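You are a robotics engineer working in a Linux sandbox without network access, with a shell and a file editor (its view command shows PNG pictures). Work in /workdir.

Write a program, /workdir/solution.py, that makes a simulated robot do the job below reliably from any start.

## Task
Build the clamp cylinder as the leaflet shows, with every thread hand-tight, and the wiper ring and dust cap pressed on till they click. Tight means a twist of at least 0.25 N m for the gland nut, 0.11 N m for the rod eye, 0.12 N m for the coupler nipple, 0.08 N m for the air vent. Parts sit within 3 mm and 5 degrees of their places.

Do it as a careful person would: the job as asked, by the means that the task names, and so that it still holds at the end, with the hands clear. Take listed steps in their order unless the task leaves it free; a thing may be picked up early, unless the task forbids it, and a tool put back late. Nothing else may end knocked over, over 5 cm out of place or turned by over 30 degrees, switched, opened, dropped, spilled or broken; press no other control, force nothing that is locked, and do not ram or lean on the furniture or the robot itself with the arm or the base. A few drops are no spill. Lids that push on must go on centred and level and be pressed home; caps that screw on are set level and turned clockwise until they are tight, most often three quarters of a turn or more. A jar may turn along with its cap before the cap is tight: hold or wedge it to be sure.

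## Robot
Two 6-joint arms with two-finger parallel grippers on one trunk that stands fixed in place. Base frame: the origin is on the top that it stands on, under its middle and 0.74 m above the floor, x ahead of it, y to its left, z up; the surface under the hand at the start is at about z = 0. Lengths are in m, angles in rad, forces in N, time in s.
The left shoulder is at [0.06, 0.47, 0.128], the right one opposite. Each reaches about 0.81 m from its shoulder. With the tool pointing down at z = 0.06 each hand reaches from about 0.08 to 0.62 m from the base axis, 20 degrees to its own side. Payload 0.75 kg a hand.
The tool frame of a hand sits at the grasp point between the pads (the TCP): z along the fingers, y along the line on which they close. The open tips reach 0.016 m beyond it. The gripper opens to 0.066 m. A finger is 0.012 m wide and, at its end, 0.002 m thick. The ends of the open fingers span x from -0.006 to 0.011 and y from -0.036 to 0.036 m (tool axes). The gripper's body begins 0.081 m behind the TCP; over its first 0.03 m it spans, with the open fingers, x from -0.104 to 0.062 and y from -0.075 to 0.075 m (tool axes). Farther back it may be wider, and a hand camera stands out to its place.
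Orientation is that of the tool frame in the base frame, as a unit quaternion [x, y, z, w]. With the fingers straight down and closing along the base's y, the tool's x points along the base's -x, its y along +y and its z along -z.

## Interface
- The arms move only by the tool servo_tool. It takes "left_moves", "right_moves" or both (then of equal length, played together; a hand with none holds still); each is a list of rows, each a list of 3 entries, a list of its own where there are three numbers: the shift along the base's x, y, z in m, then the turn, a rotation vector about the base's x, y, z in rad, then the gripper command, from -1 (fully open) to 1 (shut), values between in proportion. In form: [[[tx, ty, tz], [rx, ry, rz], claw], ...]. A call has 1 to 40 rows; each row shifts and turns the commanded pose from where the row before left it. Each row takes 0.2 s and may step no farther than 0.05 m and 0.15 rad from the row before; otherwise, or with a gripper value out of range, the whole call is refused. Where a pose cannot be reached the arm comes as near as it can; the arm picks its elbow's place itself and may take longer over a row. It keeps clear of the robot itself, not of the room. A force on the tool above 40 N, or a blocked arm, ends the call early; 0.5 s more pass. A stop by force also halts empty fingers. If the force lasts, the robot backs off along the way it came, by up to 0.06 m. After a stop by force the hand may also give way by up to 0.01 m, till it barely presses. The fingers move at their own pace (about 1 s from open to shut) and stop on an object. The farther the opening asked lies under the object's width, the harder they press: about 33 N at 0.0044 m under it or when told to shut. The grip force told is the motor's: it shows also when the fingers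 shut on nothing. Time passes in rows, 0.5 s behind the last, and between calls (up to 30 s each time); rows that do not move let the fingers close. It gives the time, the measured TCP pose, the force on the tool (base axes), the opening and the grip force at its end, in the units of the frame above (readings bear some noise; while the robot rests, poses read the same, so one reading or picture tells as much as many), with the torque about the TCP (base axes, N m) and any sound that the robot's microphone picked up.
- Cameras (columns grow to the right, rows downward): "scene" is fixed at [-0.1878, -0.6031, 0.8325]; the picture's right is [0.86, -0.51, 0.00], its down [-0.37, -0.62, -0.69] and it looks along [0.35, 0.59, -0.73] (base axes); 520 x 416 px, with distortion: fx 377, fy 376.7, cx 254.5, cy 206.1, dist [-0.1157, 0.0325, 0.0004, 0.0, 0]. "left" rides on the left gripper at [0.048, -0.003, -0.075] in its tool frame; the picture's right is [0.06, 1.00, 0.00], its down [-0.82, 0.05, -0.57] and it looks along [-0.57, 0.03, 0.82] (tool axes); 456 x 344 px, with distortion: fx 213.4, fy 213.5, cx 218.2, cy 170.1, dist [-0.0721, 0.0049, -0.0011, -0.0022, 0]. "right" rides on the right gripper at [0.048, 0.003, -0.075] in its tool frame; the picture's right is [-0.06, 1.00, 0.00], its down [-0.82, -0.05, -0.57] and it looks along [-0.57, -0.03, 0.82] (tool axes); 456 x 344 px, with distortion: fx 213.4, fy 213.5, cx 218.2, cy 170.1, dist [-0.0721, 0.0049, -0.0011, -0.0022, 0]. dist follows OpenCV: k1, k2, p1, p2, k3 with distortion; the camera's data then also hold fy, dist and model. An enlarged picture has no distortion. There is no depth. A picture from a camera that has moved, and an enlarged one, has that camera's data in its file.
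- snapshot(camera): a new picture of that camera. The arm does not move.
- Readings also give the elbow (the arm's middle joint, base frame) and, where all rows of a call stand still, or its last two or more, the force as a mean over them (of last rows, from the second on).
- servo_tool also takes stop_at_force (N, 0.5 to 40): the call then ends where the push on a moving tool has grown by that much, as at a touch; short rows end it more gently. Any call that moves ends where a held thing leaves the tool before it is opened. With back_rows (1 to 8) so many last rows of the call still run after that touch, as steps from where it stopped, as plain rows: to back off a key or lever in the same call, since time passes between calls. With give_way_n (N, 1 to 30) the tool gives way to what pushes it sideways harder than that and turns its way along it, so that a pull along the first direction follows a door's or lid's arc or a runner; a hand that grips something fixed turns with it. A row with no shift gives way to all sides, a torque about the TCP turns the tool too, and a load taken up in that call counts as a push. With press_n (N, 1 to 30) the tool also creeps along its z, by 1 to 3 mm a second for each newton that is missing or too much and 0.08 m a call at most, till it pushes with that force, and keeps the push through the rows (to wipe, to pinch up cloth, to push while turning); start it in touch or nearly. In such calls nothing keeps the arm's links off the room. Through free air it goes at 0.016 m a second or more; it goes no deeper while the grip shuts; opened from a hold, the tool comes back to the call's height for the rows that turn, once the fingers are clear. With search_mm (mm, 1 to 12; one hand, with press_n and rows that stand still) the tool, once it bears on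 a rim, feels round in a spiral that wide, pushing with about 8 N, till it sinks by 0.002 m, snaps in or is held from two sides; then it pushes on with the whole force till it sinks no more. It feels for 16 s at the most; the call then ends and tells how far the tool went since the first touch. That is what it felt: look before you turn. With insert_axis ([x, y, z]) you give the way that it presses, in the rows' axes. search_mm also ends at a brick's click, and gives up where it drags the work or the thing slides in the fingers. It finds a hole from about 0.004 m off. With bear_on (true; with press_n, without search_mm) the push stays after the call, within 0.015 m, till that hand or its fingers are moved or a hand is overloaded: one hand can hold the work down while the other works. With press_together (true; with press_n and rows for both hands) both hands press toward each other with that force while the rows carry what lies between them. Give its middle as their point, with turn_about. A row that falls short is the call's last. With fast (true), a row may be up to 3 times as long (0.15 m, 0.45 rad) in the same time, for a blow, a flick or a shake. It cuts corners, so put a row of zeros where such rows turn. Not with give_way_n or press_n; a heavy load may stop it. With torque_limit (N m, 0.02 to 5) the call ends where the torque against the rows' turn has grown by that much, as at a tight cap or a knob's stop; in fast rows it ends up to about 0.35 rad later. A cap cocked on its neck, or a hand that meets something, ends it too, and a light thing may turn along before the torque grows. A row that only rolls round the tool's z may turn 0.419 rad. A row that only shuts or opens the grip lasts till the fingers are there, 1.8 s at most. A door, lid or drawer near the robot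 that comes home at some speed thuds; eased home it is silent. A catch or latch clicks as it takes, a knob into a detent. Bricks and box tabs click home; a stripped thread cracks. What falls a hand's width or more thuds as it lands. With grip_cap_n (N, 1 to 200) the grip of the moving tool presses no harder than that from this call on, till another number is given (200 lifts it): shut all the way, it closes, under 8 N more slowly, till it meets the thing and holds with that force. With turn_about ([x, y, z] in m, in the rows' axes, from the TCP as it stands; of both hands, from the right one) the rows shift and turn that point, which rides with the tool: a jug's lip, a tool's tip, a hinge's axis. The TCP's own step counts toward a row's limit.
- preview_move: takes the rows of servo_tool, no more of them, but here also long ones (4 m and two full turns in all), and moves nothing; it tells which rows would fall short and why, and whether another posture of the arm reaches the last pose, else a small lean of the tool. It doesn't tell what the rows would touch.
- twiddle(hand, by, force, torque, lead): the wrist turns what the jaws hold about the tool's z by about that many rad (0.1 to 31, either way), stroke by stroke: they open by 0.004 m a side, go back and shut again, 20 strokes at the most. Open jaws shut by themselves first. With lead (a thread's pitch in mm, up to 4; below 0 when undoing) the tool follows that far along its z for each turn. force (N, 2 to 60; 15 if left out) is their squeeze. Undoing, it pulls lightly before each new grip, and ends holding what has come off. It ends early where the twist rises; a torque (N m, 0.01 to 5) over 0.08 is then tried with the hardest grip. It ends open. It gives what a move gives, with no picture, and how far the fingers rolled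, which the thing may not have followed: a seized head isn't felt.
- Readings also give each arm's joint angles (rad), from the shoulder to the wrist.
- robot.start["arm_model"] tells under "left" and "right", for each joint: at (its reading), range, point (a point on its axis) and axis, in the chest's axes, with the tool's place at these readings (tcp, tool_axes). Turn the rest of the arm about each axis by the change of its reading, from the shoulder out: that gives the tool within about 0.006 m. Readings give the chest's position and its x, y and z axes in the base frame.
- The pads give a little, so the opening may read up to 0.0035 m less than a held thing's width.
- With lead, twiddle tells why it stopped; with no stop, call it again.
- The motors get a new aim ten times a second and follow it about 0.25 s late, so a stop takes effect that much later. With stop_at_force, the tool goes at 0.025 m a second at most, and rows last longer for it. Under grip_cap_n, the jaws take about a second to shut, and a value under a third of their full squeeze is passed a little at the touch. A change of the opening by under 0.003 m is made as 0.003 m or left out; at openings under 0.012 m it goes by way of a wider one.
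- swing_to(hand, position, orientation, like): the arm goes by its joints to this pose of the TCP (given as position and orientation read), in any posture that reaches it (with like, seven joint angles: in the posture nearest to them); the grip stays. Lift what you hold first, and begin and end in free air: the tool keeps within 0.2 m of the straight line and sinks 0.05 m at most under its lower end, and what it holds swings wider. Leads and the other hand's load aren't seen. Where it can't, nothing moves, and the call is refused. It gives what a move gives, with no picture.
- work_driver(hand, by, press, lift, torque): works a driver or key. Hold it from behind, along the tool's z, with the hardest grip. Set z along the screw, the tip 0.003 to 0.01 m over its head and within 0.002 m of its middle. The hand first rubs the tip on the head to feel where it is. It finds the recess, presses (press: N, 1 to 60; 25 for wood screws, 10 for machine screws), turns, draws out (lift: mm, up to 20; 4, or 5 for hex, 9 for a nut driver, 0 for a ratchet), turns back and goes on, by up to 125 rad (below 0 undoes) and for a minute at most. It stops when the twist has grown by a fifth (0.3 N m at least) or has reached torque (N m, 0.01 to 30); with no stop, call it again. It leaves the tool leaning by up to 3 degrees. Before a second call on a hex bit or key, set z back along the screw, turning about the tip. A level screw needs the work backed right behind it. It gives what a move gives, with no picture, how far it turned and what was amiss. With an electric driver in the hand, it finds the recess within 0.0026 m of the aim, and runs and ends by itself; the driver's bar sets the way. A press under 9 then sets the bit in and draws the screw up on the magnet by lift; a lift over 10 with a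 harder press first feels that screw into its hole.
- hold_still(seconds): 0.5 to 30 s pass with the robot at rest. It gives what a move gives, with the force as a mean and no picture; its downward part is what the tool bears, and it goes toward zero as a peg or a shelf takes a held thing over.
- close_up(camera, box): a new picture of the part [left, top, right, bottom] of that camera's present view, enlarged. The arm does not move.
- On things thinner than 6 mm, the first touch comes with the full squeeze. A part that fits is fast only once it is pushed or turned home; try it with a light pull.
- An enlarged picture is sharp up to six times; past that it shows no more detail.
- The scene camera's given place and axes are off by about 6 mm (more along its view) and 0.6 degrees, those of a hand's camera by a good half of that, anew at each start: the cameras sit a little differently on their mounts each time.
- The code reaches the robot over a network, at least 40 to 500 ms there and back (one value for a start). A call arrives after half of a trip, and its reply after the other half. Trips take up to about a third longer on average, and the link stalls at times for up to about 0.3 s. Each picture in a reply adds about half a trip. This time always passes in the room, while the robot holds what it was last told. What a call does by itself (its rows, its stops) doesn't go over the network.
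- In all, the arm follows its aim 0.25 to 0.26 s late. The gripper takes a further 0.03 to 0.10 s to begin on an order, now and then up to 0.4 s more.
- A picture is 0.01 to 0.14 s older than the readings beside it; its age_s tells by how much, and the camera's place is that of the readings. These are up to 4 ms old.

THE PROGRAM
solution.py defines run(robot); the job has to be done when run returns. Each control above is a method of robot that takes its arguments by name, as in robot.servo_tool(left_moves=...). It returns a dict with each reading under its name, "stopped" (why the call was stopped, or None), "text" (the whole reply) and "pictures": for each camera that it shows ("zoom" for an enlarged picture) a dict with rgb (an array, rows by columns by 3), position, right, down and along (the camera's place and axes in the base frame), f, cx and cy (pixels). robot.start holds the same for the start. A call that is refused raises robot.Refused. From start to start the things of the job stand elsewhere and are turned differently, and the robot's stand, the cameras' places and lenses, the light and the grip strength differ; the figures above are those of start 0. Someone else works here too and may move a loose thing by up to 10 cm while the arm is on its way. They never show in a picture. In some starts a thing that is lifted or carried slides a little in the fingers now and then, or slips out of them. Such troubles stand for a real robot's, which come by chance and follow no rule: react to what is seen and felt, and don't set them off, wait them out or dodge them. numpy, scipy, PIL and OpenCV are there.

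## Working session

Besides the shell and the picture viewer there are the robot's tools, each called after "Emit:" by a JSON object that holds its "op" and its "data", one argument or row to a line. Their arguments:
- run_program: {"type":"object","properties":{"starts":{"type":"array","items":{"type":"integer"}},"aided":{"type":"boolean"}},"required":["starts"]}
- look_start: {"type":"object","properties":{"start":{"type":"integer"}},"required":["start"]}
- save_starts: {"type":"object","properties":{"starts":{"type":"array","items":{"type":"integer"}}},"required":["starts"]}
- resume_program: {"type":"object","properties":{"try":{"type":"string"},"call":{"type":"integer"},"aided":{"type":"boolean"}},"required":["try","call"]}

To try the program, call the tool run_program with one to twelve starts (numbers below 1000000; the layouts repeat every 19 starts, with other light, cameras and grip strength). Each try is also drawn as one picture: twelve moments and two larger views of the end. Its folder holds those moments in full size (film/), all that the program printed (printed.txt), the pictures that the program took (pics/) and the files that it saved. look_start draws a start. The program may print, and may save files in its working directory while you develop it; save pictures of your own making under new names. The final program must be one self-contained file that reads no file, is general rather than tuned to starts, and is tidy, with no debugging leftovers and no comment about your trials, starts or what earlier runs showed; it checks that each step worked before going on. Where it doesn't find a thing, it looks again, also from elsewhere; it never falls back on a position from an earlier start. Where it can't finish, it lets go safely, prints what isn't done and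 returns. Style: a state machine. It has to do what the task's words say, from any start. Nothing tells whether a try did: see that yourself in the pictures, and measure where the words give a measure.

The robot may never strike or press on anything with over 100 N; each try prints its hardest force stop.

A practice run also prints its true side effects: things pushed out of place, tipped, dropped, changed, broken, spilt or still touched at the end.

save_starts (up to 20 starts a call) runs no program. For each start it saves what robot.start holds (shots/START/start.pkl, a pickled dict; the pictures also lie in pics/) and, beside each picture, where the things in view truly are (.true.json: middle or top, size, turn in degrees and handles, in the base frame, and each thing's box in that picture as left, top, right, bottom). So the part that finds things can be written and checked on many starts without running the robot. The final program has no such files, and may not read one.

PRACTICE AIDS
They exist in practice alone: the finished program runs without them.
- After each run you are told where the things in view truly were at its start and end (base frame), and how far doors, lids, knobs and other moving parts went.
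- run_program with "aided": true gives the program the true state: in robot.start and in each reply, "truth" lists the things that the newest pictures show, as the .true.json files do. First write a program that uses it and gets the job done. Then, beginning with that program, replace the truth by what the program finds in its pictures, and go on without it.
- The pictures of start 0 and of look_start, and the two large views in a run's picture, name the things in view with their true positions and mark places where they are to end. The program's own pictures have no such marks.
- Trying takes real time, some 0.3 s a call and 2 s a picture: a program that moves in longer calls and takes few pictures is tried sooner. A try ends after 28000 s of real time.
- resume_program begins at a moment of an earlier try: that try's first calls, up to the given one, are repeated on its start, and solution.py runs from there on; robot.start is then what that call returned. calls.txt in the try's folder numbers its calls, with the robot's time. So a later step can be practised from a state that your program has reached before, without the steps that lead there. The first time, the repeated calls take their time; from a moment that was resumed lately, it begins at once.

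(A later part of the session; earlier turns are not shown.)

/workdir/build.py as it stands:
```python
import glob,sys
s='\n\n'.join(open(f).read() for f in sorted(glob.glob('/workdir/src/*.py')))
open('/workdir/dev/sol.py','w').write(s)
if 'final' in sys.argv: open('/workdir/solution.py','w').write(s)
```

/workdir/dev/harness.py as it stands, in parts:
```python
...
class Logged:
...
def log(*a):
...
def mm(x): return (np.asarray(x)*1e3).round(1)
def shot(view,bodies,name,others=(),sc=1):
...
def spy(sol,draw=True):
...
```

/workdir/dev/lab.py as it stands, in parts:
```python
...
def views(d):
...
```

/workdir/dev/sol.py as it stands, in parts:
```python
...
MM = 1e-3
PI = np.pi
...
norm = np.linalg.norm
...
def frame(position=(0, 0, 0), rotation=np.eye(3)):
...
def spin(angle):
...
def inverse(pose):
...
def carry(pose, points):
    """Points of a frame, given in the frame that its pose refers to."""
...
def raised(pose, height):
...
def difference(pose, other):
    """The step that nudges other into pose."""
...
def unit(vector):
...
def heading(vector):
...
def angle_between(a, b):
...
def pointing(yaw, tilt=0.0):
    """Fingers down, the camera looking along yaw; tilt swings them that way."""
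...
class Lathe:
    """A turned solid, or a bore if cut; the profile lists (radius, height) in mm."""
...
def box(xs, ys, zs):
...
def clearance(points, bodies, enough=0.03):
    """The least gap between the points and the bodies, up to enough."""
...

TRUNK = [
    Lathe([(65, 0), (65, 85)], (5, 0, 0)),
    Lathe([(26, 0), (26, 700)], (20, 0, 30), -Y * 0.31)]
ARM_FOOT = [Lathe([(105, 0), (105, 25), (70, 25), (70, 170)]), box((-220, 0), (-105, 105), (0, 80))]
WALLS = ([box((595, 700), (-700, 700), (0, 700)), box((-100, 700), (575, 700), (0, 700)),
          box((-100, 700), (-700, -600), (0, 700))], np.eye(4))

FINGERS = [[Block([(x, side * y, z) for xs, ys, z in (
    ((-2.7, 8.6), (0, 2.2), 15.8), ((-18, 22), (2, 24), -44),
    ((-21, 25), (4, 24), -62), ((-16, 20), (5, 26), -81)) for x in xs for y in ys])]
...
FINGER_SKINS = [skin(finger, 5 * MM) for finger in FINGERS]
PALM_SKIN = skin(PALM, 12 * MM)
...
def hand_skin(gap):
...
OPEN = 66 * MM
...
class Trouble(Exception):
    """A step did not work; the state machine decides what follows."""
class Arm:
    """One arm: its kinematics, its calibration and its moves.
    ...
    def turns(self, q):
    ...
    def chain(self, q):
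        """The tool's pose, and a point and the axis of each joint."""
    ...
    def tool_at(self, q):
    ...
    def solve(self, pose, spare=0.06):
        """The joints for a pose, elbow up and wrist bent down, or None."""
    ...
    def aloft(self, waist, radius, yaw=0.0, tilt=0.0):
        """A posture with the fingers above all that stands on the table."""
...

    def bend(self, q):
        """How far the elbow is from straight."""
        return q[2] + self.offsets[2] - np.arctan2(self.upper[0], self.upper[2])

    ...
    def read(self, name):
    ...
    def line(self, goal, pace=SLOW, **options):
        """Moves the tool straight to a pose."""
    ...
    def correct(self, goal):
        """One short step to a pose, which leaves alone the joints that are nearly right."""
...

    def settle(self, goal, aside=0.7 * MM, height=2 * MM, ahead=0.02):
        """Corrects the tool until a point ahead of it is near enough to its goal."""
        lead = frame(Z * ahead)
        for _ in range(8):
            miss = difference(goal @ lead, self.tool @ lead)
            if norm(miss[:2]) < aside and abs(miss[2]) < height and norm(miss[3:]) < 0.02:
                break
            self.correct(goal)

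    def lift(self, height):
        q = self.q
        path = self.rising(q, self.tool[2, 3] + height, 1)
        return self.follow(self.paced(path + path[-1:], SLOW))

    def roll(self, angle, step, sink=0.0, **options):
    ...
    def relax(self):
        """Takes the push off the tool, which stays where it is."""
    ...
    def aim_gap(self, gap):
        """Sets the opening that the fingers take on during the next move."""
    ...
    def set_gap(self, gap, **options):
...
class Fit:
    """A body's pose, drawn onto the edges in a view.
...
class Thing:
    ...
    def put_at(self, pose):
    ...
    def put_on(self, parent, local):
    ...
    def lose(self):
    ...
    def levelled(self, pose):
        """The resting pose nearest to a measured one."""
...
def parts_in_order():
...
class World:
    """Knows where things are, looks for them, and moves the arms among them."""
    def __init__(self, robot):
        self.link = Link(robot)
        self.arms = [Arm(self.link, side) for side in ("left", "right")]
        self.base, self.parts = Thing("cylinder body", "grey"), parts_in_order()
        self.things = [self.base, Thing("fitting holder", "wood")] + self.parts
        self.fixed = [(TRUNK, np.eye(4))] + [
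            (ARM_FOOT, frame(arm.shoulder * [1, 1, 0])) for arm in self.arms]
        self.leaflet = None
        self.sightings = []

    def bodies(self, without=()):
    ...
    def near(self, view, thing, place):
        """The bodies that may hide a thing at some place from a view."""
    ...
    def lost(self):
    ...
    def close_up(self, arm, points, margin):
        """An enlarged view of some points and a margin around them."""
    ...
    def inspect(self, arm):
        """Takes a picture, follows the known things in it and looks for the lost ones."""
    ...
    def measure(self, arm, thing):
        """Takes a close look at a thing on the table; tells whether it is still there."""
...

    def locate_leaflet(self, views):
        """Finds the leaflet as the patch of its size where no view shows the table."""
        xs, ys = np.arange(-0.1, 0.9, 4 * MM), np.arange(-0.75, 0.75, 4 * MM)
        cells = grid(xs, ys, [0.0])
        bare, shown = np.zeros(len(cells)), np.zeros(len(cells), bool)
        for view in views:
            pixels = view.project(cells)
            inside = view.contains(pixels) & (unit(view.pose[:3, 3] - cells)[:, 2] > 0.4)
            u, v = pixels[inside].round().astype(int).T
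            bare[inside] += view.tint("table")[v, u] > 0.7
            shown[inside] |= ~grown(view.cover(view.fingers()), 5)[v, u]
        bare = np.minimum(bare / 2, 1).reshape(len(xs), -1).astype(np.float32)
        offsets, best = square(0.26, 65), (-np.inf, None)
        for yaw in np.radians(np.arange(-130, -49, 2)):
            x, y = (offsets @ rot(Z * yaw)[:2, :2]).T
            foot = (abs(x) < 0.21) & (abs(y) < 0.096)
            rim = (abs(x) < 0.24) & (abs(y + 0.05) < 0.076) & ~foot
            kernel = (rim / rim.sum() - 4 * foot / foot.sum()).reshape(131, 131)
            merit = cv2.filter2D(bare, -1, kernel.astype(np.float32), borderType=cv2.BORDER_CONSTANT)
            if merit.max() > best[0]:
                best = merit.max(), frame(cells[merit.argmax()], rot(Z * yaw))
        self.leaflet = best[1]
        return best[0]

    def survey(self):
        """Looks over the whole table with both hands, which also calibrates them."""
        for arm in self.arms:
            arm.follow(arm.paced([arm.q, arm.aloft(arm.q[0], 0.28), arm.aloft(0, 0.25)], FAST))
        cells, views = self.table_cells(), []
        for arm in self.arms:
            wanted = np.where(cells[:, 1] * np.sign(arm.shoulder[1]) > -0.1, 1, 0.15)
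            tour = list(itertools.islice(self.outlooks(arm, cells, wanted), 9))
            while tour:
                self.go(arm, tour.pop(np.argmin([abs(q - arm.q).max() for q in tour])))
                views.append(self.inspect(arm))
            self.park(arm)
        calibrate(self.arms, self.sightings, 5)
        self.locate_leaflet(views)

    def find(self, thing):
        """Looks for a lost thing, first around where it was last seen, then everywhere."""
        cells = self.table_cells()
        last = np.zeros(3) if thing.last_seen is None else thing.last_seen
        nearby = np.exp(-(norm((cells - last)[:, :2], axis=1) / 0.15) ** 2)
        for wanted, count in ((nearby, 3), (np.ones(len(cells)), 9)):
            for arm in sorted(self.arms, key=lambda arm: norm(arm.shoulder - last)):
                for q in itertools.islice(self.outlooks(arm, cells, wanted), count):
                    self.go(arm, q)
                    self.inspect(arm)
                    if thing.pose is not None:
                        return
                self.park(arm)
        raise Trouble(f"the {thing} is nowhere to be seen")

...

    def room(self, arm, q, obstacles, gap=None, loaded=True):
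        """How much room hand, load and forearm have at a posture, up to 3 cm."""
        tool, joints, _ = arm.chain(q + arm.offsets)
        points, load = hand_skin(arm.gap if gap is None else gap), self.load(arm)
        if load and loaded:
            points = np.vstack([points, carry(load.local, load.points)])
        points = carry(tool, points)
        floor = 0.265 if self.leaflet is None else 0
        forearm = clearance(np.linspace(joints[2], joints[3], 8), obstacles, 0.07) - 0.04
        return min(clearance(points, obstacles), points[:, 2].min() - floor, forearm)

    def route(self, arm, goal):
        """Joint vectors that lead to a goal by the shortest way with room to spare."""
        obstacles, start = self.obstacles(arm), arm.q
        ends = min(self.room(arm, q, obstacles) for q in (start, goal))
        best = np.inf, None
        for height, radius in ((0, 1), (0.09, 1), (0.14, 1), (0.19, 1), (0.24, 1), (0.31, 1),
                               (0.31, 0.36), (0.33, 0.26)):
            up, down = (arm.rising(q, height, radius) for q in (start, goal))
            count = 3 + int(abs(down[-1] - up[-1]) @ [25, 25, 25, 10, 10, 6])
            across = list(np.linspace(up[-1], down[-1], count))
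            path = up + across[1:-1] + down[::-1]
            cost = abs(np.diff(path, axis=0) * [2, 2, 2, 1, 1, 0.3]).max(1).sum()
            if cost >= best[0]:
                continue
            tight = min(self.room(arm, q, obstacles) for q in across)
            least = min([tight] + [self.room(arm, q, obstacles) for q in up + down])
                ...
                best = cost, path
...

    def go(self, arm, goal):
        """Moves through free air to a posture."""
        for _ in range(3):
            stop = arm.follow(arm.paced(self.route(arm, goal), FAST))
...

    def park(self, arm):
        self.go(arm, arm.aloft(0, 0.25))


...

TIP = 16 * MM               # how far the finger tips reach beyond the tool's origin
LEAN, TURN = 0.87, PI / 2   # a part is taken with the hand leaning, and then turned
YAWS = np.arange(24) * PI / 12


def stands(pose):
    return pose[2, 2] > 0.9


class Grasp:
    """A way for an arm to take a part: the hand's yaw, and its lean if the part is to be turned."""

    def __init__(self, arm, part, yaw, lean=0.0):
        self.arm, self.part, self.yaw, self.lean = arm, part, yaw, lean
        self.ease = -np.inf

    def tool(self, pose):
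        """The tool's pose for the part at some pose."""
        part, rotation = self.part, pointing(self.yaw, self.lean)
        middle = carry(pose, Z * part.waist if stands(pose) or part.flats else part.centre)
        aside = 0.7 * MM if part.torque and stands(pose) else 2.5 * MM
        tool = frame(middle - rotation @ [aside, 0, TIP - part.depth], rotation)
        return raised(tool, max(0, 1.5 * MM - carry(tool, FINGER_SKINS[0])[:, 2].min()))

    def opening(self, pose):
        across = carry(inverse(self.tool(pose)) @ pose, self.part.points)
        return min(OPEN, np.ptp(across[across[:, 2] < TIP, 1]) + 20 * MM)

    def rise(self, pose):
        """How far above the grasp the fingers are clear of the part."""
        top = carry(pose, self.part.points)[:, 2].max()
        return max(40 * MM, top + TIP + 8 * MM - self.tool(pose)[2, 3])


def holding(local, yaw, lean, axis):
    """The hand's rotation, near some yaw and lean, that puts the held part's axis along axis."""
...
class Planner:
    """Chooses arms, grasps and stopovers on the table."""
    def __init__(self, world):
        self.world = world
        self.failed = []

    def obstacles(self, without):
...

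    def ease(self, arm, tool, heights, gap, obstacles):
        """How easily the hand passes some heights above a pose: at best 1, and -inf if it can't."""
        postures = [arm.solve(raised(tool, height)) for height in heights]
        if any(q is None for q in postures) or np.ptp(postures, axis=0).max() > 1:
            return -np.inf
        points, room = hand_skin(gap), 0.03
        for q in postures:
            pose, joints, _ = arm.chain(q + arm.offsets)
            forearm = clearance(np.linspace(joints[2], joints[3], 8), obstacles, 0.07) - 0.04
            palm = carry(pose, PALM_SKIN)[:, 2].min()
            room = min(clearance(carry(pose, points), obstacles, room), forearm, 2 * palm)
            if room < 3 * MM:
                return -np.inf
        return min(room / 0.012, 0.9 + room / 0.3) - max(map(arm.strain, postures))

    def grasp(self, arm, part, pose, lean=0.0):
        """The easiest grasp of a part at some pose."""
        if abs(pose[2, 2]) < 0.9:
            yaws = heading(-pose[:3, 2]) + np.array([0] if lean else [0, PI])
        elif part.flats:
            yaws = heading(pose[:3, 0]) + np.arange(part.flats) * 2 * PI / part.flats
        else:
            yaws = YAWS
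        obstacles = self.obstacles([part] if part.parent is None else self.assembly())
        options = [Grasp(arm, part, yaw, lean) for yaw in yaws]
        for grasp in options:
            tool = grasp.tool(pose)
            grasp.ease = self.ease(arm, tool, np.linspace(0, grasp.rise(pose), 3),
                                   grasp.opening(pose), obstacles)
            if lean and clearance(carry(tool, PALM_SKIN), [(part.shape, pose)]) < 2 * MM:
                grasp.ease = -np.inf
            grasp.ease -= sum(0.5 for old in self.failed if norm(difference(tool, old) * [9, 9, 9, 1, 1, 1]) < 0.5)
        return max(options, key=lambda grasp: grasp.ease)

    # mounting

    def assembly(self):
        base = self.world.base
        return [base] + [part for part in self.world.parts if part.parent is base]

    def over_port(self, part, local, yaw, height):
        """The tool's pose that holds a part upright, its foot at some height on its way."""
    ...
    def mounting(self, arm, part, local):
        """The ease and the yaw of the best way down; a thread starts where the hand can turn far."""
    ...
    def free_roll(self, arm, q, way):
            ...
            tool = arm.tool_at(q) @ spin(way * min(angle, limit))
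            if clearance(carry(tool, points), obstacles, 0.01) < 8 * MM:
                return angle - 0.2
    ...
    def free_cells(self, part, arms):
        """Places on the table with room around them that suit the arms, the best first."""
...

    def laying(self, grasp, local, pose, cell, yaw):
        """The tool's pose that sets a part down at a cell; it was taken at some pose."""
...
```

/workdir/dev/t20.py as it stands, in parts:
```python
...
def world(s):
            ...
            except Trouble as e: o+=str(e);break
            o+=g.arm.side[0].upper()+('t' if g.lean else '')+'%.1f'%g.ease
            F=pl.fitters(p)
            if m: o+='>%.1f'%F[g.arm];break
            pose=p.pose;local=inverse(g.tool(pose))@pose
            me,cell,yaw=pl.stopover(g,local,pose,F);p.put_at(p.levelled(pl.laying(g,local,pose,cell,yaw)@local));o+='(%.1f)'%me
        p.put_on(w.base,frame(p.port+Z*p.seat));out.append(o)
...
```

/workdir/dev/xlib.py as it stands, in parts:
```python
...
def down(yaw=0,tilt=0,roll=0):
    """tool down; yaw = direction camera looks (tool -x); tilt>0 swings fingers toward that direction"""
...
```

View /tmp/a.png

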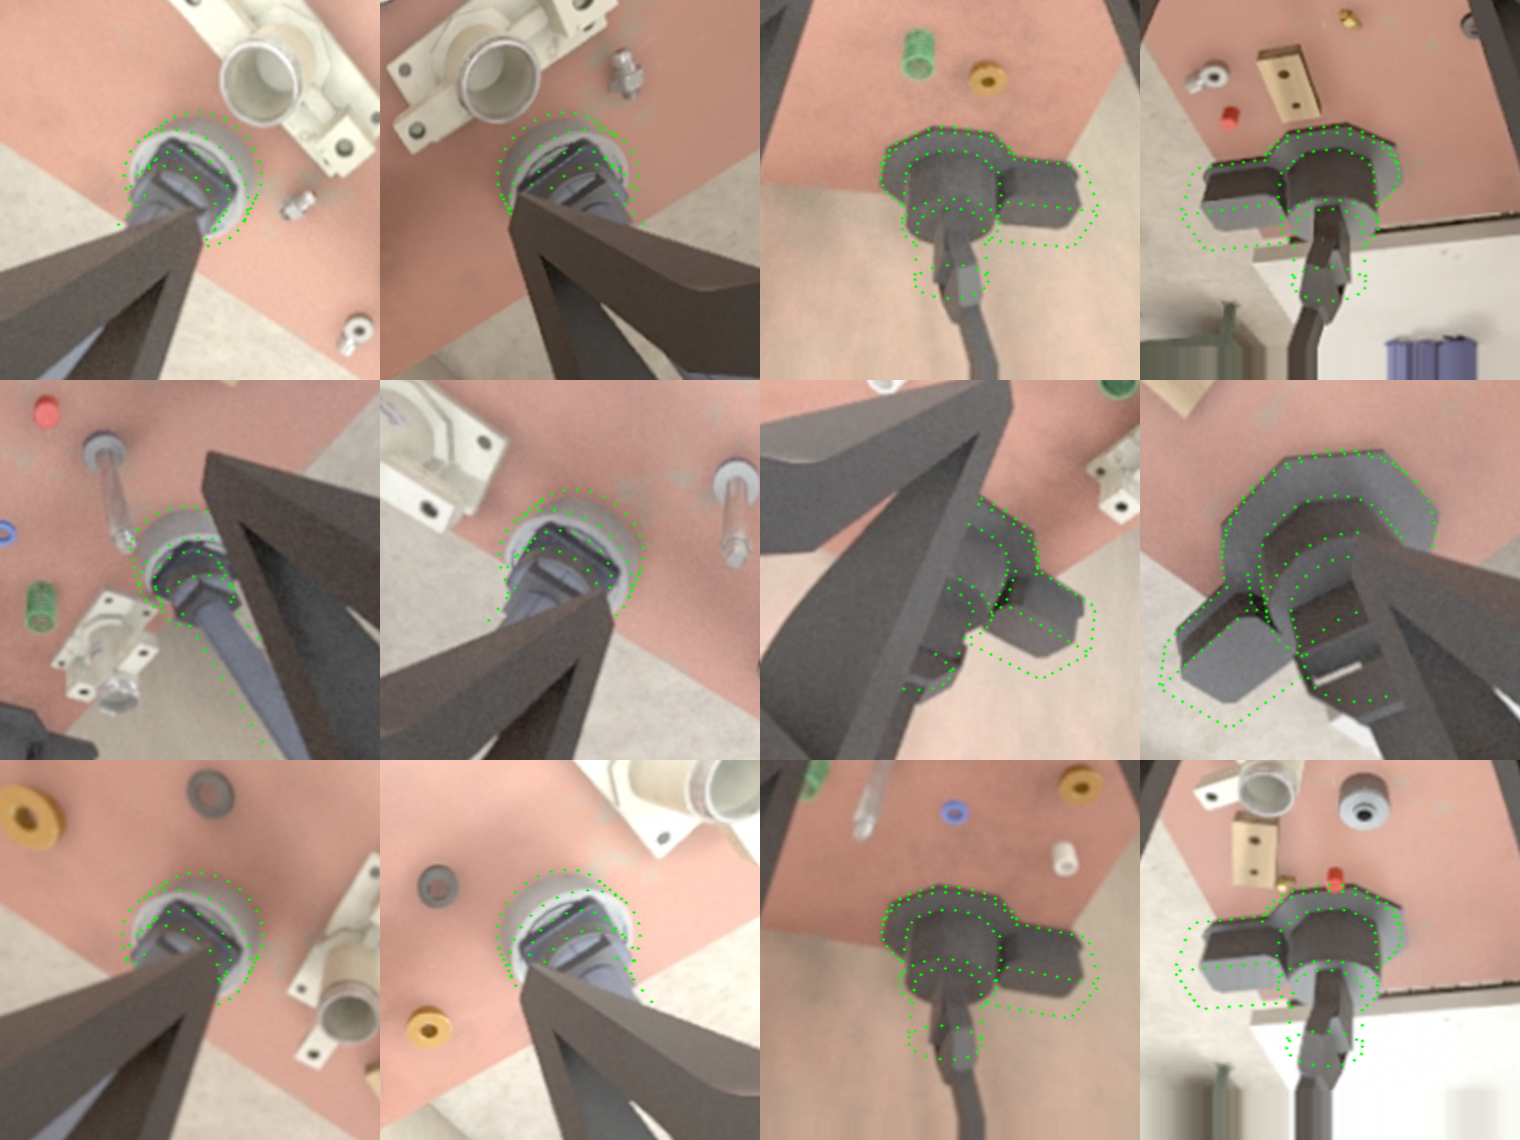

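```bash
cd /workdir && cat > dev/ed.py <<'E'
import os
def sub(f,a,b,n=1):
    f=[os.path.join('/workdir/src',x) for x in os.listdir('/workdir/src') if x.startswith(str(f))][0]
    s=open(f).read();assert s.count(a)>=1,(f,a);open(f,'w').write(s.replace(a,b,n))
def span(f,a,b,new):
    """replace from a up to (not including) b"""
    f=[os.path.join('/workdir/src',x) for x in os.listdir('/workdir/src') if x.startswith(str(f))][0]
    s=open(f).read();i=s.index(a);j=s.index(b,i+1) if b else len(s);open(f,'w').write(s[:i]+new+s[j:])
E
cd dev && python3 - <<'E'
from ed import *
span(30,'TRUNK = [','FINGERS =','''TRUNK = [
    Lathe([(51, 0), (51, 55), (42, 55), (42, 90)]),
    Lathe([(24, 0), (24, 700)], (20, 0, 30), -Y * 0.31)]
ARM_FOOT = [Lathe([(105, 0), (105, 11)]), Lathe([(67, 0), (67, 85)]), Lathe([(45, 85), (45, 160)]),
            box((-195, 0), (-50, 50), (0, 65))]
WALLS = ([box((620, 800), (-800, 800), (0, 700)), box((-400, 800), (655, 800), (0, 700)),
          box((-400, 800), (-800, -655), (0, 700))], np.eye(4))

''')
sub(40,'''    def bend(self, q):''','''    def room(self, q, points, obstacles):
        """How much room the links and some points that ride with the tool have, up to 3 cm."""
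        tool, joints, axes = self.chain(q + self.offsets)
        crook = self.shoulder + self.turns(q)[1] @ (self.upper * [0.33, 0, 1])
        links = clearance(np.vstack([crook, np.linspace(joints[2], joints[3], 8)]), obstacles, 0.07)
        return min(clearance(carry(tool, points), obstacles), links - 0.04)

    def bend(self, q):''')
sub(40,"tool, joints, axes = self.chain(q + self.offsets)\n        crook","tool, joints, _ = self.chain(q + self.offsets)\n        crook")
span(65,'    def room(self','    def route','''    def room(self, arm, q, obstacles):
        """How much room the arm and its load have at a posture, up to 3 cm."""
        points, load = hand_skin(arm.gap), self.load(arm)
        if load:
            points = np.vstack([points, carry(load.local, load.points)])
        floor = 0.265 if self.leaflet is None else 0
        return min(arm.room(q, points, obstacles), carry(arm.tool_at(q), points)[:, 2].min() - floor)

''')
sub(65,'''            if view.q is None or clearance(carry(view.tool, PALM_SKIN), self.fixed, 0.06) < 0.05 \\
                    or clearance(carry(view.tool, PALM_SKIN), [WALLS]) < 0.02:
                continue''','''            if view.q is None or arm.room(view.q, PALM_SKIN, [WALLS]) < 0.02 \\
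                    or clearance(carry(view.tool, PALM_SKIN), self.fixed, 0.06) < 0.05:
                continue''')
span(70,'TIP = 16','def holding','''TIP = 16 * MM       # how far the finger tips reach beyond the tool's origin
YAWS = np.arange(24) * PI / 12


def stands(pose):
    return pose[2, 2] > 0.9


class Grasp:
    """A way for an arm to take a part at some pose.

    The hand has a yaw and a lean, and leans back by turn before it sets the part down.
    """

    def __init__(self, arm, part, pose, yaw, lean=0.0, turn=0.0):
        self.arm, self.part, self.pose = arm, part, pose
        self.yaw, self.lean, self.turn = yaw, lean, turn
        rotation = pointing(yaw, lean)
        sideways = abs(rotation[:, 1] @ pose[:3, 2]) < 0.5
        at_waist = stands(pose) or part.flats and sideways
        middle = carry(pose, Z * part.waist if at_waist else part.centre)
        aside = 0.7 * MM if part.torque and stands(pose) else 2.5 * MM
        tool = frame(middle - rotation @ [aside, 0, TIP - part.depth], rotation)
        self.tool = raised(tool, max(0, 1.5 * MM - carry(tool, FINGER_SKINS[0])[:, 2].min()))
        self.local = inverse(self.tool) @ pose
        top = carry(pose, part.points)[:, 2].max()
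        self.rise = max(40 * MM, top + TIP + 8 * MM - self.tool[2, 3])
        points = carry(self.local, part.points)
        self.width = 2 * abs(points[points[:, 2] < TIP + 2 * MM, 1]).max()
        self.gap, self.ease = OPEN, -np.inf


''')
span(70,'    def ease(self','    # mounting','''    def ease(self, arm, tool, heights, gap, obstacles):
        """How easily the hand passes some heights above a pose: at best 1, and -inf if it can't."""
        postures = [arm.solve(raised(tool, height)) for height in heights]
        if any(q is None for q in postures) or np.ptp(postures, axis=0).max() > 1:
            return -np.inf
        points, room = hand_skin(gap), 2 * carry(tool, PALM_SKIN)[:, 2].min()
        for q in postures:
            room = min(room, arm.room(q, points, obstacles))
            if room < 0:
                return -np.inf
        return min(room / 0.008 - 0.5, 0.9 + room / 0.3) - max(map(arm.strain, postures))

    def grasp(self, arm, part, pose, leans=(0,), turn=0.0):
        """The easiest grasp of a part at some pose."""
        if abs(pose[2, 2]) < 0.9:
            yaws = heading(-pose[:3, 2]) + np.arange(1 if turn else 4) * PI / 2
        elif part.flats:
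            yaws = heading(pose[:3, 0]) + np.arange(part.flats) * 2 * PI / part.flats
        else:
            yaws = YAWS
        obstacles = self.obstacles([part] if part.parent is None else self.assembly())
        options = [Grasp(arm, part, pose, yaw, lean, turn) for yaw in yaws for lean in leans]
        for grasp in options:
            if grasp.width > 60 * MM or arm.solve(grasp.tool) is None \\
                    or clearance(carry(grasp.tool, PALM_SKIN), [(part.shape, pose)]) < 2 * MM:
                continue
            for spare, cost in ((20 * MM, 0), (10 * MM, 0.3)):
                gap = min(grasp.width + spare, OPEN)
                ease = self.ease(arm, grasp.tool, np.linspace(0, grasp.rise, 3), gap, obstacles) - cost
                if ease > grasp.ease:
                    grasp.ease, grasp.gap = ease, gap
                if ease > 0.6:
                    break
            grasp.ease -= 0.4 * abs(grasp.lean) * (not turn) + 0.5 * abs(grasp.local[1, 2])
            grasp.ease -= 0.5 * sum(norm(difference(grasp.tool, old) * [9, 9, 9, 1, 1, 1]) < 0.5
                                    for old in self.failed)
        return max(options, key=lambda grasp: grasp.ease)

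    def turning(self, arm, part, pose):
        return self.grasp(arm, part, pose, [0.87], PI / 2)

''')
sub(70,'''            if clearance(carry(tool, points), obstacles, 0.01) < 8 * MM:''','''            if clearance(carry(tool, points), obstacles, 0.01) < 6 * MM:''')
span(70,'    def laying(self','','''    def laying(self, grasp, local, cell, yaw):
        """The tool's pose that sets a part down at a cell."""
        part, lean = grasp.part, grasp.lean - grasp.turn
        if not grasp.turn:
            tilt = angle_between(grasp.pose[:3, 2], Z)
        else:
            tilt = 0 if grasp.pose[2, 2] > -0.9 else min(part.tilts, key=lambda tilt: abs(tilt - PI / 2))
        level = unit(pointing(yaw, lean) @ local[:3, 2] * [1, 1, 0])
        tool = frame(rotation=holding(local, yaw, lean, np.cos(tilt) * Z + np.sin(tilt) * level))
        shift = cell - carry(tool @ local, part.centre)
        shift[2] = -carry(tool @ local, part.points)[:, 2].min()
        return frame(shift) @ tool

    def outlook(self, part, pose, fitters):
        """How near a part at some pose is to being mounted; each stopover costs 1."""
        if stands(pose):
            return max([-2] + [min(self.grasp(arm, part, pose).ease, ease) for arm, ease in fitters.items()])
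        return max(self.turning(arm, part, pose).ease - (1 if arm in fitters else 1.3)
                   for arm in self.world.arms) - (pose[2, 2] < -0.9)

    def stopover(self, grasp, local, fitters):
        """The merit, cell and hand's yaw of the best place to set a part down for another grasp."""
        arm, part = grasp.arm, grasp.part
        obstacles, best = self.obstacles([part]), (-np.inf, None, None)
        lists = [self.free_cells(part, {arm, other}) for other in self.world.arms
                 if other in fitters or other is arm]
        cells = (cell for pair in itertools.zip_longest(*lists) for cell in pair if cell is not None)
        for count, cell in enumerate(itertools.islice(cells, 16)):
            options = []
            for yaw in YAWS[::2]:
                tool = self.laying(grasp, local, cell, yaw)
                ease = self.ease(arm, tool, (0, 0.02, 0.05), grasp.width + 16 * MM, obstacles)
                if ease > -np.inf and clearance(carry(tool @ local, part.points), obstacles) > 10 * MM:
                    options.append((ease, yaw, tool @ local))
            options.sort(key=lambda option: -option[0])
            for ease, yaw, laid in options[:1] if options and stands(options[0][2]) else options:
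                merit = 0.5 * ease + self.outlook(part, laid, fitters) - 0.02 * count
                if merit > best[0]:
                    best = merit, cell, yaw
            if best[0] > 1.2 - 0.1 * count:
                break
        return best

    def fitters(self, part):
        """The arms that can mount a part, and how easily."""
        local = Grasp(None, part, np.eye(4), 0).local
        eases = {arm: self.mounting(arm, part, local)[0] for arm in self.world.arms}
        return {arm: ease for arm, ease in eases.items() if ease > max(eases.values()) - 0.5}

    def plan(self, part):
        """The next grasp of a part, and whether it is the one that mounts it."""
        fitters, pose, options = self.fitters(part), part.pose, [(-np.inf, None, False)]
        if not fitters:
            raise Trouble(f"no arm can reach the place of the {part}")
        for arm in fitters if stands(pose) else []:
            grasp = self.grasp(arm, part, pose)
            options.append((1.5 * min(grasp.ease, fitters[arm]) + 1, grasp, True))
        for turn, arm in itertools.product([False] if stands(pose) else [True, False], self.world.arms):
            if max(option[0] for option in options) > 1.2 - (not turn and not stands(pose)):
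                break
            grasp = self.turning(arm, part, pose) if turn else self.grasp(arm, part, pose, (-0.3, 0, 0.3))
            if grasp.ease > -np.inf:
                options.append((self.stopover(grasp, grasp.local, fitters)[0] + grasp.ease - 1, grasp, False))
        _, grasp, mounts = max(options, key=lambda option: option[0])
        if grasp is None:
            raise Trouble(f"no way to take the {part}")
        return grasp, mounts
''')
s=open('t20.py').read()
s=s.replace("('t' if g.lean else '')","('t' if g.turn else 'l' if g.lean else 'e' if abs(g.local[1,2])>.5 else '')").replace("pose=p.pose;local=inverse(g.tool(pose))@pose","local=g.local").replace("pl.stopover(g,local,pose,F)","pl.stopover(g,local,F)").replace("pl.laying(g,local,pose,cell,yaw)","pl.laying(g,local,cell,yaw)")
open('t20.py','w').write(s)
E
python3 ../build.py; (python3 t20.py 0 1 2 3 4 5 6 7 8 9 > /tmp/a.txt & python3 t20.py 10 11 12 13 14 15 16 17 18 > /tmp/b.txt; wait; cat /tmp/a.txt /tmp/b.txt)
```

```text
0 15s vent:Rt0.7(1.3)L0.9>0.9 nipple:Rt0.6(0.9)L0.9>0.5 cap:R1.0(1.4)L0.9>1.0 rod:L1.0>1.0 tube:L0.7>1.0 spring:L1.0>1.0 bush:L1.0>1.0 nut:R1.0(1.3)L0.9>0.9 ring:L1.0>1.0 eye:Rt0.6(1.3)L1.0>0.9
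1 24s vent:R0.9(0.1)Rt0.7(1.3)R1.0>0.9 nipple:Lt0.7(1.2)R1.0>0.8 cap:R1.0>0.7 rod:L1.0(0.8)R0.3>1.0 tube:R1.0>1.0 spring:L0.9(1.4)R1.0>1.0 bush:L1.0(1.4)R1.0>1.0 seal:L1.0(1.4)R1.0>1.0 nut:R1.0>0.9 ring:R1.0>1.0 eye:R0.9(0.1)Rt0.7(1.3)R0.9>0.9
2 39s vent:R1.0(0.1)Rt0.7(1.3)R1.0>0.9 nipple:Rt0.2(1.3)R1.0>0.9 cap:Rl0.9(1.5)R1.0>1.0 rod:Ll0.9(0.5)R0.2>1.0 tube:L1.0(0.7)R0.3>1.0 spring:L1.0(0.8)R0.4>1.0 bush:L1.0(1.1)R0.6>1.0 seal:R0.8>1.0 nut:R1.0>0.9 ring:R1.0>1.0 eye:Rl0.8(0.1)Rt0.7(1.3)R0.9>0.9
3 22s vent:Rt0.7(1.2)R1.0>0.8 nipple:R-0.3(0.1)Lt0.7(1.1)L0.9>0.7 cap:R1.0(1.4)L1.0>1.0 rod:L1.0>1.0 tube:L1.0>1.0 spring:L1.0>1.0 bush:L1.0>1.0 seal:L0.4>1.0 nut:L0.9>0.9 ring:R1.0(1.4)L1.0>1.0 eye:R0.9(0.1)Lt0.7(1.3)L1.0>0.9
4 20s vent:Lt0.3(1.3)L0.9>0.9 nipple:Re0.4(-0.1)Lt0.6(0.9)L1.0>0.5 cap:R1.0(1.2)L0.8>1.0 rod:L1.0>1.0 tube:L1.0>1.0 spring:L1.0>1.0 bush:L1.0>1.0 seal:L1.0>1.0 nut:L1.0>0.9 ring:R1.0(1.5)L1.0>1.0 eye:Re0.4(0.1)Lt0.7(1.3)L1.0>0.9
5 20s vent:R1.0(-0.1)Lt0.5(0.6)L1.0>0.2 nipple:Rt0.7(1.3)L0.9>0.9 cap:L0.3>1.0 rod:Ll0.9(1.5)L1.0>1.0 tube:L1.0>1.0 spring:L0.9>1.0 bush:L1.0>1.0 seal:L1.0>1.0 nut:R1.0(1.4)L1.0>0.9 ring:R0.9(1.4)L1.0>1.0 eye:Rt0.7(1.3)L0.9>0.9
6 26s vent:R0.9(0.1)Rt0.7(1.3)R1.0>0.9 nipple:Rl-0.6(0.1)Rt0.7(1.3)R1.0>0.9 cap:R1.0>1.0 rod:Ll0.8(1.4)R1.0>1.0 tube:L0.9(1.4)R0.9>1.0 spring:L1.0(1.4)R1.0>1.0 bush:L1.0(1.4)R1.0>1.0 seal:R0.8>1.0 nut:R1.0>0.9 ring:R1.0>1.0 eye:Rt0.6(1.3)R0.9>0.9
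7 25s vent:R0.8(0.2)Rt0.7(1.4)R1.0>0.9 nipple:R0.9(0.2)Rt0.7(1.4)R1.0>0.9 cap:R0.4>1.0 rod:L1.0(1.4)R0.9>1.0 tube:L1.0(1.2)R0.9>1.0 spring:L1.0(1.4)R0.9>1.0 bush:L1.0(1.3)R0.9>1.0 seal:R0.4>1.0 nut:R0.9>0.9 ring:R1.0>1.0 eye:Rt0.7(1.3)R0.9>0.9
8 15s vent:Rt0.6(1.3)L1.0>0.9 nipple:Rt0.4(1.3)L1.0>0.9 cap:L1.0>1.0 rod:L1.0>1.0 tube:L0.9>1.0 spring:L1.0>1.0 bush:L1.0>1.0 seal:L1.0>1.0 nut:L1.0>0.9 ring:R1.0(1.5)L1.0>1.0 eye:R0.8(0.1)Lt0.7(1.3)L1.0>0.9
9 43s vent:R0.9(0.2)Rt0.7(1.3)R1.0>0.9 nipple:L-0.4(0.1)Lt0.7(1.3)L0.9>0.9 cap:R1.0>0.8 rod:L1.0>0.3 tube:L1.0>0.2 spring:L1.0>-0.1 bush:L1.0>0.1 seal:L1.0>0.3 nut:R1.0>0.4 ring:R1.0>0.5 eye:R0.9(0.1)Rt0.7(0.4)R0.9>0.0
10 45s vent:R1.0(-0.1)R1.0(-0.1)R1.0(-0.1)R1.0(-0.1)R1.0(-0.1) nipple:R0.9(0.1)Rt0.7(1.3)R1.0>0.9 cap:R1.0>1.0 rod:L1.0>1.0 tube:L1.0>0.9 spring:L1.0>0.8 bush:L0.2>0.9 seal:L0.9>1.0 nut:R1.0(1.3)L0.8>0.9 ring:R1.0(1.2)L0.8>1.0 eye:Rt-0.3(0.9)L0.9>0.7
11 34s vent:Rl-1.0(0.2)Rt0.7(1.0)R1.0>0.6 nipple:R0.9(0.1)Rt0.7(1.3)R1.0>0.9 cap:Rl0.8(1.5)R1.0>1.0 rod:L1.0(1.1)R0.7>1.0 tube:L1.0(1.5)R1.0>1.0 spring:L1.0(1.1)R0.6>1.0 bush:L1.0(1.5)R1.0>1.0 seal:L1.0(1.2)R0.7>1.0 nut:R1.0>0.9 ring:R0.9>1.0 eye:R0.9(0.1)Rt0.7(1.3)R1.0>0.9
12 29s vent:Rt0.6(1.1)R1.0>0.7 nipple:Rl-0.1(0.0)Rt0.7(1.3)R0.9>0.9 cap:R1.0>1.0 rod:R1.0>1.0 tube:L1.0>0.9 spring:L1.0>0.8 bush:L1.0>0.9 seal:L0.9>1.0 nut:R0.9>0.9 ring:R1.0>1.0 eye:R0.9(0.1)Rt0.7(1.2)R0.8>0.8
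13 15s vent:Rt0.6(1.3)R1.0>0.9 nipple:Lt0.6(1.3)L1.0>0.9 cap:R1.0>1.0 rod:L1.0>0.6 tube:L0.9>0.5 bush:L0.2>0.4 seal:L1.0>0.6 nut:R0.9>0.7 ring:R0.9>0.8 eye:Rt0.7(0.9)R0.9>0.5
14 21s vent:L0.4(0.1)Lt0.7(1.3)L1.0>0.9 nipple:Rt0.7(1.1)L0.9>0.9 cap:L0.9>1.0 rod:R1.0(1.0)L1.0>1.0 tube:L1.0>1.0 spring:L1.0>1.0 bush:L1.0>1.0 seal:L1.0>1.0 nut:R1.0(1.1)L0.6>0.9 ring:L1.0>1.0 eye:Rt0.5(1.3)L1.0>0.9
15 23s vent:L0.7(0.1)Lt0.6(0.9)L0.9>0.5 nipple:Rt0.6(1.2)R1.0>0.7 rod:R1.0>0.9 tube:L0.9(1.3)R1.0>0.8 spring:L1.0(1.2)R1.0>0.7 bush:L1.0(1.2)R1.0>0.8 seal:L1.0(1.3)R1.0>0.9 nut:R1.0>0.8 ring:R0.9>0.9 eye:Rt0.7(1.0)R0.9>0.6
16 21s vent:R1.0(0.1)Rt0.7(1.3)L0.9>0.9 nipple:R0.9(0.0)Rt0.7(1.3)L1.0>0.9 cap:R1.0(1.4)L1.0>1.0 rod:L0.2>1.0 tube:L0.4>1.0 spring:L1.0>1.0 bush:L1.0>1.0 seal:L1.0>1.0 nut:L1.0>0.9 ring:R1.0(1.5)L1.0>1.0 eye:Lt0.7(1.3)L0.9>0.9
17 27s vent:Rl0.7(0.1)Rt0.7(1.3)R0.9>0.9 nipple:L0.7(0.0)Lt0.6(1.3)L0.9>0.9 rod:R0.8>1.0 tube:L1.0(1.4)R1.0>1.0 spring:L1.0(1.4)R1.0>1.0 bush:L1.0(1.4)R1.0>1.0 seal:L1.0(1.4)R1.0>1.0 nut:R0.9>0.9 ring:R1.0>1.0 eye:Lt0.6(1.2)R0.8>0.9
18 22s vent:Rt0.7(1.4)R1.0>0.9 nipple:L0.9(-0.1)Rt0.4(1.3)R0.9>0.9 cap:R1.0>1.0 rod:R0.8>1.0 tube:L1.0(1.4)R0.9>1.0 spring:L1.0(1.4)R1.0>1.0 bush:L1.0(1.4)R1.0>1.0 seal:L1.0(1.3)R0.9>1.0 nut:R0.9>0.9 ring:R0.8>1.0 eye:Rt0.6(1.2)R0.8>0.9
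```

```bash
cd /workdir && cat > src/80_job.py <<'E'
# ---------------------------------------------------------------- the job

class Job:
    """The state machine.  A state is a method that returns the next state."""

    PATIENCE = 10       # troubles with one part before giving up

    def __init__(self, robot):
        self.world = World(robot)
        self.planner = Planner(self.world)
        self.todo = list(self.world.parts)
        self.arm, self.grasp = self.world.arms[0], None
        self.mounts = self.fast = False
        self.troubles = self.strokes = 0

    def run(self, state=None):
        state = state or self.survey
        while state:
            try:
                state = state()
            except Trouble as trouble:
                print(f"{state.__name__}: {trouble}")
                self.troubles += 1
                if state == self.stop:
                    break
                state = self.recover if self.troubles < self.PATIENCE else self.stop
        print("Not done: " + ", ".join(map(str, self.todo)) if self.todo else "The cylinder is built.")

    @property
    def part(self):
        return self.todo[0]

    @property
    def height(self):
        """How high the foot of the part is above the table."""
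        return self.part.pose[2, 3]

    # states

    def survey(self):
        self.world.survey()
        for thing in self.world.lost():
            if thing.pose is None:
                self.world.find(thing)
        return self.choose

    def choose(self):
        """Finds the next part and plans how to take it."""
        if not self.todo:
            return self.stop
        for thing in (self.world.base, self.part):
            if thing.pose is None and not self.world.find(thing):
                raise Trouble(f"the {thing} is nowhere to be seen")
        self.grasp, self.mounts = self.planner.plan(self.part)
        self.arm = self.grasp.arm
        return self.pick

    def pick(self):
        world, arm, part, grasp = self.world, self.arm, self.part, self.grasp
        arm.aim_gap(grasp.gap)
        world.reach(arm, raised(grasp.tool, grasp.rise))
        if not world.measure(arm, part):
            part.lose()
            raise Trouble(f"the {part} is not where it was")
        moved = difference(part.pose, grasp.pose)
        if norm(moved[:3]) > 8 * MM or abs(moved[5]) > 0.2:
            return self.choose
        self.grasp = grasp = Grasp(arm, part, part.pose, grasp.yaw + moved[5], grasp.lean, grasp.turn)
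        self.planner.failed.append(grasp.tool)
        self.grip(grasp)
        self.moved(arm.lift(40 * MM))
        self.look_at_load()
        self.planner.failed.pop()
        return self.insert if self.mounts else self.set_down

    def set_down(self):
        """Puts the part on the table for another grasp, turned if need be."""
        world, planner, arm, part = self.world, self.planner, self.arm, self.part
        _, cell, yaw = planner.stopover(self.grasp, part.local, planner.fitters(part))
        if cell is None:
            raise Trouble(f"no room to set the {part} down")
        world.reach(arm, raised(planner.laying(self.grasp, part.local, cell, yaw), 25 * MM))
        self.look_at_load()
        goal = planner.laying(self.grasp, part.local, cell, yaw)
        self.descend(goal, (12 * MM, 5 * MM))
        arm.settle(raised(goal, 4 * MM), aside=3 * MM)
        for _ in range(5):
            before = arm.tool
            if before[2, 3] < goal[2, 3] - 0.5 * MM:
                break
            self.moved(arm.line(raised(before, -2 * MM)))
            if arm.tool[2, 3] > before[2, 3] - 0.5 * MM and before[2, 3] < goal[2, 3] + 1.5 * MM:
                break
        part.put_at(part.levelled(part.pose))
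        planner.carries += not self.grasp.turn
        arm.set_gap(self.grasp.width + 16 * MM)
        self.moved(arm.lift(Grasp(arm, part, part.pose, yaw, self.grasp.lean - self.grasp.turn).rise))
        if not world.measure(arm, part):
            part.lose()
        return self.choose

    def insert(self):
        """Brings the part over its place and lowers it past the rims on its way."""
        world, planner, arm, part = self.world, self.planner, self.arm, self.part
        self.yaw = planner.mounting(arm, part, part.local)[1]
        world.reach(arm, self.aim(part.rims[0] + 12 * MM))
        self.look_at_load()
        if not world.measure(arm, world.base):
            raise Trouble("the cylinder body is not where it was")
        for rim in part.rims:
            if self.height > rim + 2 * MM:
                self.lower(rim + 4 * MM)
                arm.settle(self.aim(rim + 4 * MM), ahead=part.local[2, 3])
            if not self.lower(max(rim - 5 * MM, part.entry)) and self.height > rim - 1.5 * MM:
                arm.press(10, search_mm=4)
                arm.relax()
                if self.height > rim - 1.5 * MM:
                    raise Trouble(f"the {part} catches on its way")
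        self.lower(part.entry)
        self.fast, self.strokes = False, 0
        return self.fasten

    def fasten(self):
        return self.screw if self.part.torque else self.press if self.part.push else self.let_go

    def press(self):
        """Pushes the part home, harder and harder until it clicks."""
        arm, part, link = self.arm, self.part, self.world.link
        link.heard = ""
        for force in np.arange(10, part.push + 1, 5):
            arm.press(float(force))
            self.fast = "snap" in link.heard or "click" in link.heard
            if self.fast:
                break
        arm.relax()
        return self.let_go

    def screw(self):
        raise Trouble("screw")

    def let_go(self):
        arm, part, base = self.arm, self.part, self.world.base
        part.put_on(base, inverse(base.pose) @ part.pose)
        arm.set_gap(part.width + 8 * MM)
        self.moved(arm.lift(25 * MM))
        return self.check

    def check(self):
        part = self.part
        self.world.measure_mounted(self.arm, part)
        self.todo.pop(0)
        self.troubles = self.planner.carries = 0
        return self.choose

    def recover(self):
        return self.stop

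    def stop(self):
        return None

    # what the states share

    def moved(self, stop):
        if stop:
            raise Trouble(stop)

    def descend(self, goal, heights):
        """Lowers the hand in stages to some heights above a pose."""
        for height in heights:
            self.moved(self.arm.line(raised(goal, height)))
            if self.arm.tool[2, 3] > goal[2, 3] + height + 8 * MM:
                raise Trouble("something is in the hand's way")

    def grip(self, grasp):
        arm, part = self.arm, self.part
        above = arm.tool[2, 3] - grasp.tool[2, 3]
        self.descend(grasp.tool, [height for height in (14 * MM, 5 * MM) if height < above])
        if not arm.settle(grasp.tool, aside=1.2 * MM, height=1.2 * MM):
            raise Trouble(f"the hand cannot get at the {part}")
        arm.set_gap(0, grip_cap_n=part.squeeze)
        if abs(arm.gap - grasp.width + 1.5 * MM) > 5 * MM:
            raise Trouble(f"the fingers did not close on the {part}")
        local = inverse(arm.tool) @ part.pose
        part.put_on(arm, frame(-Y * carry(local, Z * part.waist)[1]) @ local)

    def look_at_load(self):
        if not self.world.measure_held(self.arm, self.part):
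            raise Trouble(f"the {self.part} is not in the fingers")

    def aim(self, height):
        return self.planner.over_port(self.part, self.part.local, self.yaw, height)

    def lower(self, height):
        """Lowers the held part in short stages; tells whether it got that far."""
        stalls = 0
        while self.height > height + 1.2 * MM and stalls < 2:
            before = self.height
            way = min(before - height, 14 * MM)
            self.moved(self.arm.line(self.aim(before - way), 4 * MM))
            stalls = stalls + 1 if before - self.height < 0.3 * way else 0
        return stalls < 2


def run(robot):
    Job(robot).run()
E
cd dev && python3 - <<'E'
from ed import *
span(40,'    def settle(self','    def lift(self','''    def settle(self, goal, aside=0.7 * MM, height=2 * MM, ahead=0.02):
        """Corrects the tool until a point ahead of it is near its goal; tells if it came close."""
        lead, pushed = frame(Z * ahead), np.zeros(3)
        for _ in range(8):
            miss = difference(goal @ lead, self.tool @ lead)
            if norm(miss[:2]) < aside and abs(miss[2]) < height and norm(miss[3:]) < 0.02:
                return True
            pushed += miss[:3]
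            if norm(pushed) > 20 * MM:
                break
            self.correct(goal)
        return norm(difference(goal @ lead, self.tool @ lead)[:3]) < 3 * MM

''')
sub(65,'''                    if thing.pose is not None:
                        return
                self.park(arm)
        raise Trouble(f"the {thing} is nowhere to be seen")''','''                    if thing.pose is not None:
                        return True
        return False''')
sub(65,'''        self.sightings = []
''','''        self.sightings, self.working = [], None
''')
sub(65,'''        """Moves through free air to a posture."""
''','''        """Moves through free air to a posture, once the other arm is out of the way."""
        if self.working not in (None, arm):
            self.park(self.working)
        self.working = arm
''')
sub(65,'''    def park(self, arm):
        self.go(arm, arm.aloft(0, 0.25))
''','''    def reach(self, arm, pose):
        q = arm.solve(pose, 0.03)
        if q is None:
            raise Trouble(f"out of the {arm.side} arm's reach")
        self.go(arm, q)

    def park(self, arm):
        self.go(arm, arm.aloft(0, 0.25))
''')
sub(65,'''                views.append(self.inspect(arm))
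            self.park(arm)
''','''                views.append(self.inspect(arm))
''')
sub(65,'''    def locate_leaflet(''','''    def measure_held(self, arm, part):
        """Finds how a part sits in the fingers, where it may have slid; tells whether it is there."""
        if arm.gap < 5 * MM:
            return False
        view = self.close_up(arm, carry(part.pose, part.points), 8 * MM)
        tool, best = view.tool, None
        for x, z in ((0, 0), (0, 4), (0, 8), (4, 0), (-4, 0), (0, -4)):
            guess = tool @ frame(np.array([x, 0, z]) * MM) @ part.local
            fit = Fit(view, part.shape, guess, [2 * MM, MM, 2 * MM, 0.03, 0.1, 0.1], (), tool[:3, :3], 3 * MM)
            if best is None or fit.score > best.score + 0.03:
                best = fit
            if best.score > 0.6:
                break
        if best.score > 0.2:
            part.local = inverse(tool) @ best.pose
        return best.score > 0.2

    def measure_mounted(self, arm, part):
        """Finds how high a part sits on the cylinder; tells whether it is there."""
        seated = frame(part.port + Z * part.seat, spin(heading(part.local[:3, 0]))[:3, :3])
        guesses = [self.base.pose @ local for local in (part.local, seated)]
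        view = self.close_up(arm, np.vstack([carry(pose, part.points) for pose in guesses]), 8 * MM)
        spread = [MM, MM, 4 * MM, 0.02, 0.02, 0.2]
        others = self.near(view, part, part.middle)
        best = max((Fit(view, part.shape, pose, spread, others, reach=3 * MM) for pose in guesses),
                   key=lambda fit: fit.score)
        part.local = inverse(self.base.pose) @ best.pose if best.score > 0.3 else seated
        return best.score > 0.3

    def locate_leaflet(''')
sub(70,'''        self.failed = []
''','''        self.failed, self.carries = [], 0
''')
sub(70,'''                options.append((self.stopover(grasp, grasp.local, fitters)[0] + grasp.ease - 1, grasp, False))''','''                merit = self.stopover(grasp, grasp.local, fitters)[0] + grasp.ease - 1
                options.append((merit - (0 if turn else 0.5 * self.carries), grasp, False))''')
E
cat > drive.py <<'E'
"""dev wrapper: logs, checkpoints"""
import sol,pickle,glob,traceback,time
from sol import *
from harness import *
import harness
STATES='survey choose pick set_down insert fasten press screw regrip let_go check recover stop align'.split()
class Halt(Exception): pass
CFG={'stop':None}
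def instrument():
    spy(sol)
    F0=sol.Fit
    for nm in('measure_held','measure_mounted'):
        def mk(nm,m0):
            def m(w,arm,part,*a,**k):
                fits=[]
                class F(F0):
                    def __init__(s,view,shape,guess,spread,others=(),*a,**k): F0.__init__(s,view,shape,guess,spread,others,*a,**k);s.o=others;fits.append(s)
                sol.Fit=F;old=part.local
                try: r=m0(w,arm,part,*a,**k)
                finally: sol.Fit=F0
                n=w.link.robot.n
                log('  ',n,nm[8:].upper(),part,r,'e',[round(float(f.score),2) for f in fits],'n',[f.count for f in fits][:2],mm(part.local[:3,3]),'axis',mm(part.local[:3,2]),'change',mm(difference(part.local,old)))
                if fits: shot(fits[0].view,[part.body],f'{n:04d} {nm[8:]} {part}',fits[0].o)
                return r
            return m
        setattr(sol.World,nm,mk(nm,getattr(sol.World,nm)))
    for nm in STATES:
        if not hasattr(sol.Job,nm): continue
        def mk(nm,m0):
            def m(job):
                w=job.world;p=job.todo[0] if job.todo else None
                log(f"== {nm} {p} call {w.link.robot.n} t{w.link.last['time']:.0f}",'' if p is None or p.pose is None else f'{mm(p.pose[:3,3])} tilt {np.degrees(angle_between(p.pose[:3,2],Z)):.1f}')
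                if nm in('choose','insert','fasten','set_down') or CFG.get('all'):
                    r=w.link.robot;w.link.robot=None;pickle.dump((r.n,job,nm),open(f"ck_{r.n:04d}_{nm}_{p.name.split()[-1] if p else ''}.pkl",'wb'));w.link.robot=r
                if CFG['stop'] and CFG['stop'](job,nm): raise Halt
                t=time.process_time()
                try: r=m0(job)
                except Trouble as e: log('!! TROUBLE',nm,e);raise
                if nm=='choose' and job.grasp and job.todo: g=job.grasp;log(f'   plan {g.arm.side} yaw {g.yaw:.2f} lean {g.lean} turn {g.turn:.1f} ease {g.ease:.2f} gap {mm(g.gap)} mounts {job.mounts} cpu {time.process_time()-t:.1f}')
                return r
            m.__name__=nm
            return m
        setattr(sol.Job,nm,mk(nm,getattr(sol.Job,nm)))
    s0=sol.Arm.settle
    def st(a,G,*x,**k):
        n=a.link.robot.n;m=difference(a.tool,G);r=s0(a,G,*x,**k);log('     settled',r,mm(m),'->',mm(difference(a.tool,G)),'in',a.link.robot.n-n);return r
    sol.Arm.settle=st
    l0=sol.Job.lower
    def lo(j,h,*a,**k):
        r=l0(j,h,*a,**k);b=j.world.base;log('     lower to',mm(h),r,mm((inverse(b.pose)@j.part.pose)[:3,3]-j.part.port));return r
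    sol.Job.lower=lo
def job_for(robot,ck=None):
    if ck is None: return Job(Logged(robot)),None
    run,n=ck.split('/')
    n,job,nm=pickle.load(open(sorted(glob.glob(f'/workdir/runs/{run}*/ck_{int(n):04d}*.pkl'))[0],'rb'))
    w=job.world;w.link.robot=Logged(robot);w.link.robot.n=n;w.link.last.update(robot.start)
    for p,new in zip(w.parts,parts_in_order()):
        p.__dict__.update({k:v for k,v in new.__dict__.items() if k not in('spot','parent','local','last_seen')})
    return job,getattr(job,nm)
def drive(robot,ck=None,stop=None,then=None):
    instrument();CFG['stop']=stop
    job,state=job_for(robot,ck)
    try: job.run(state) if state else job.run()
    except Halt:
        CFG['stop']=None
        if then: then(job)
    return job
E
cd .. && python3 build.py && cat > solution.py <<'E'
import sys; sys.path.insert(0,'/workdir/dev')
from drive import *
def run(robot):
    drive(robot,None,lambda j,nm: nm=='screw')
E
```

```text
(no output)
```

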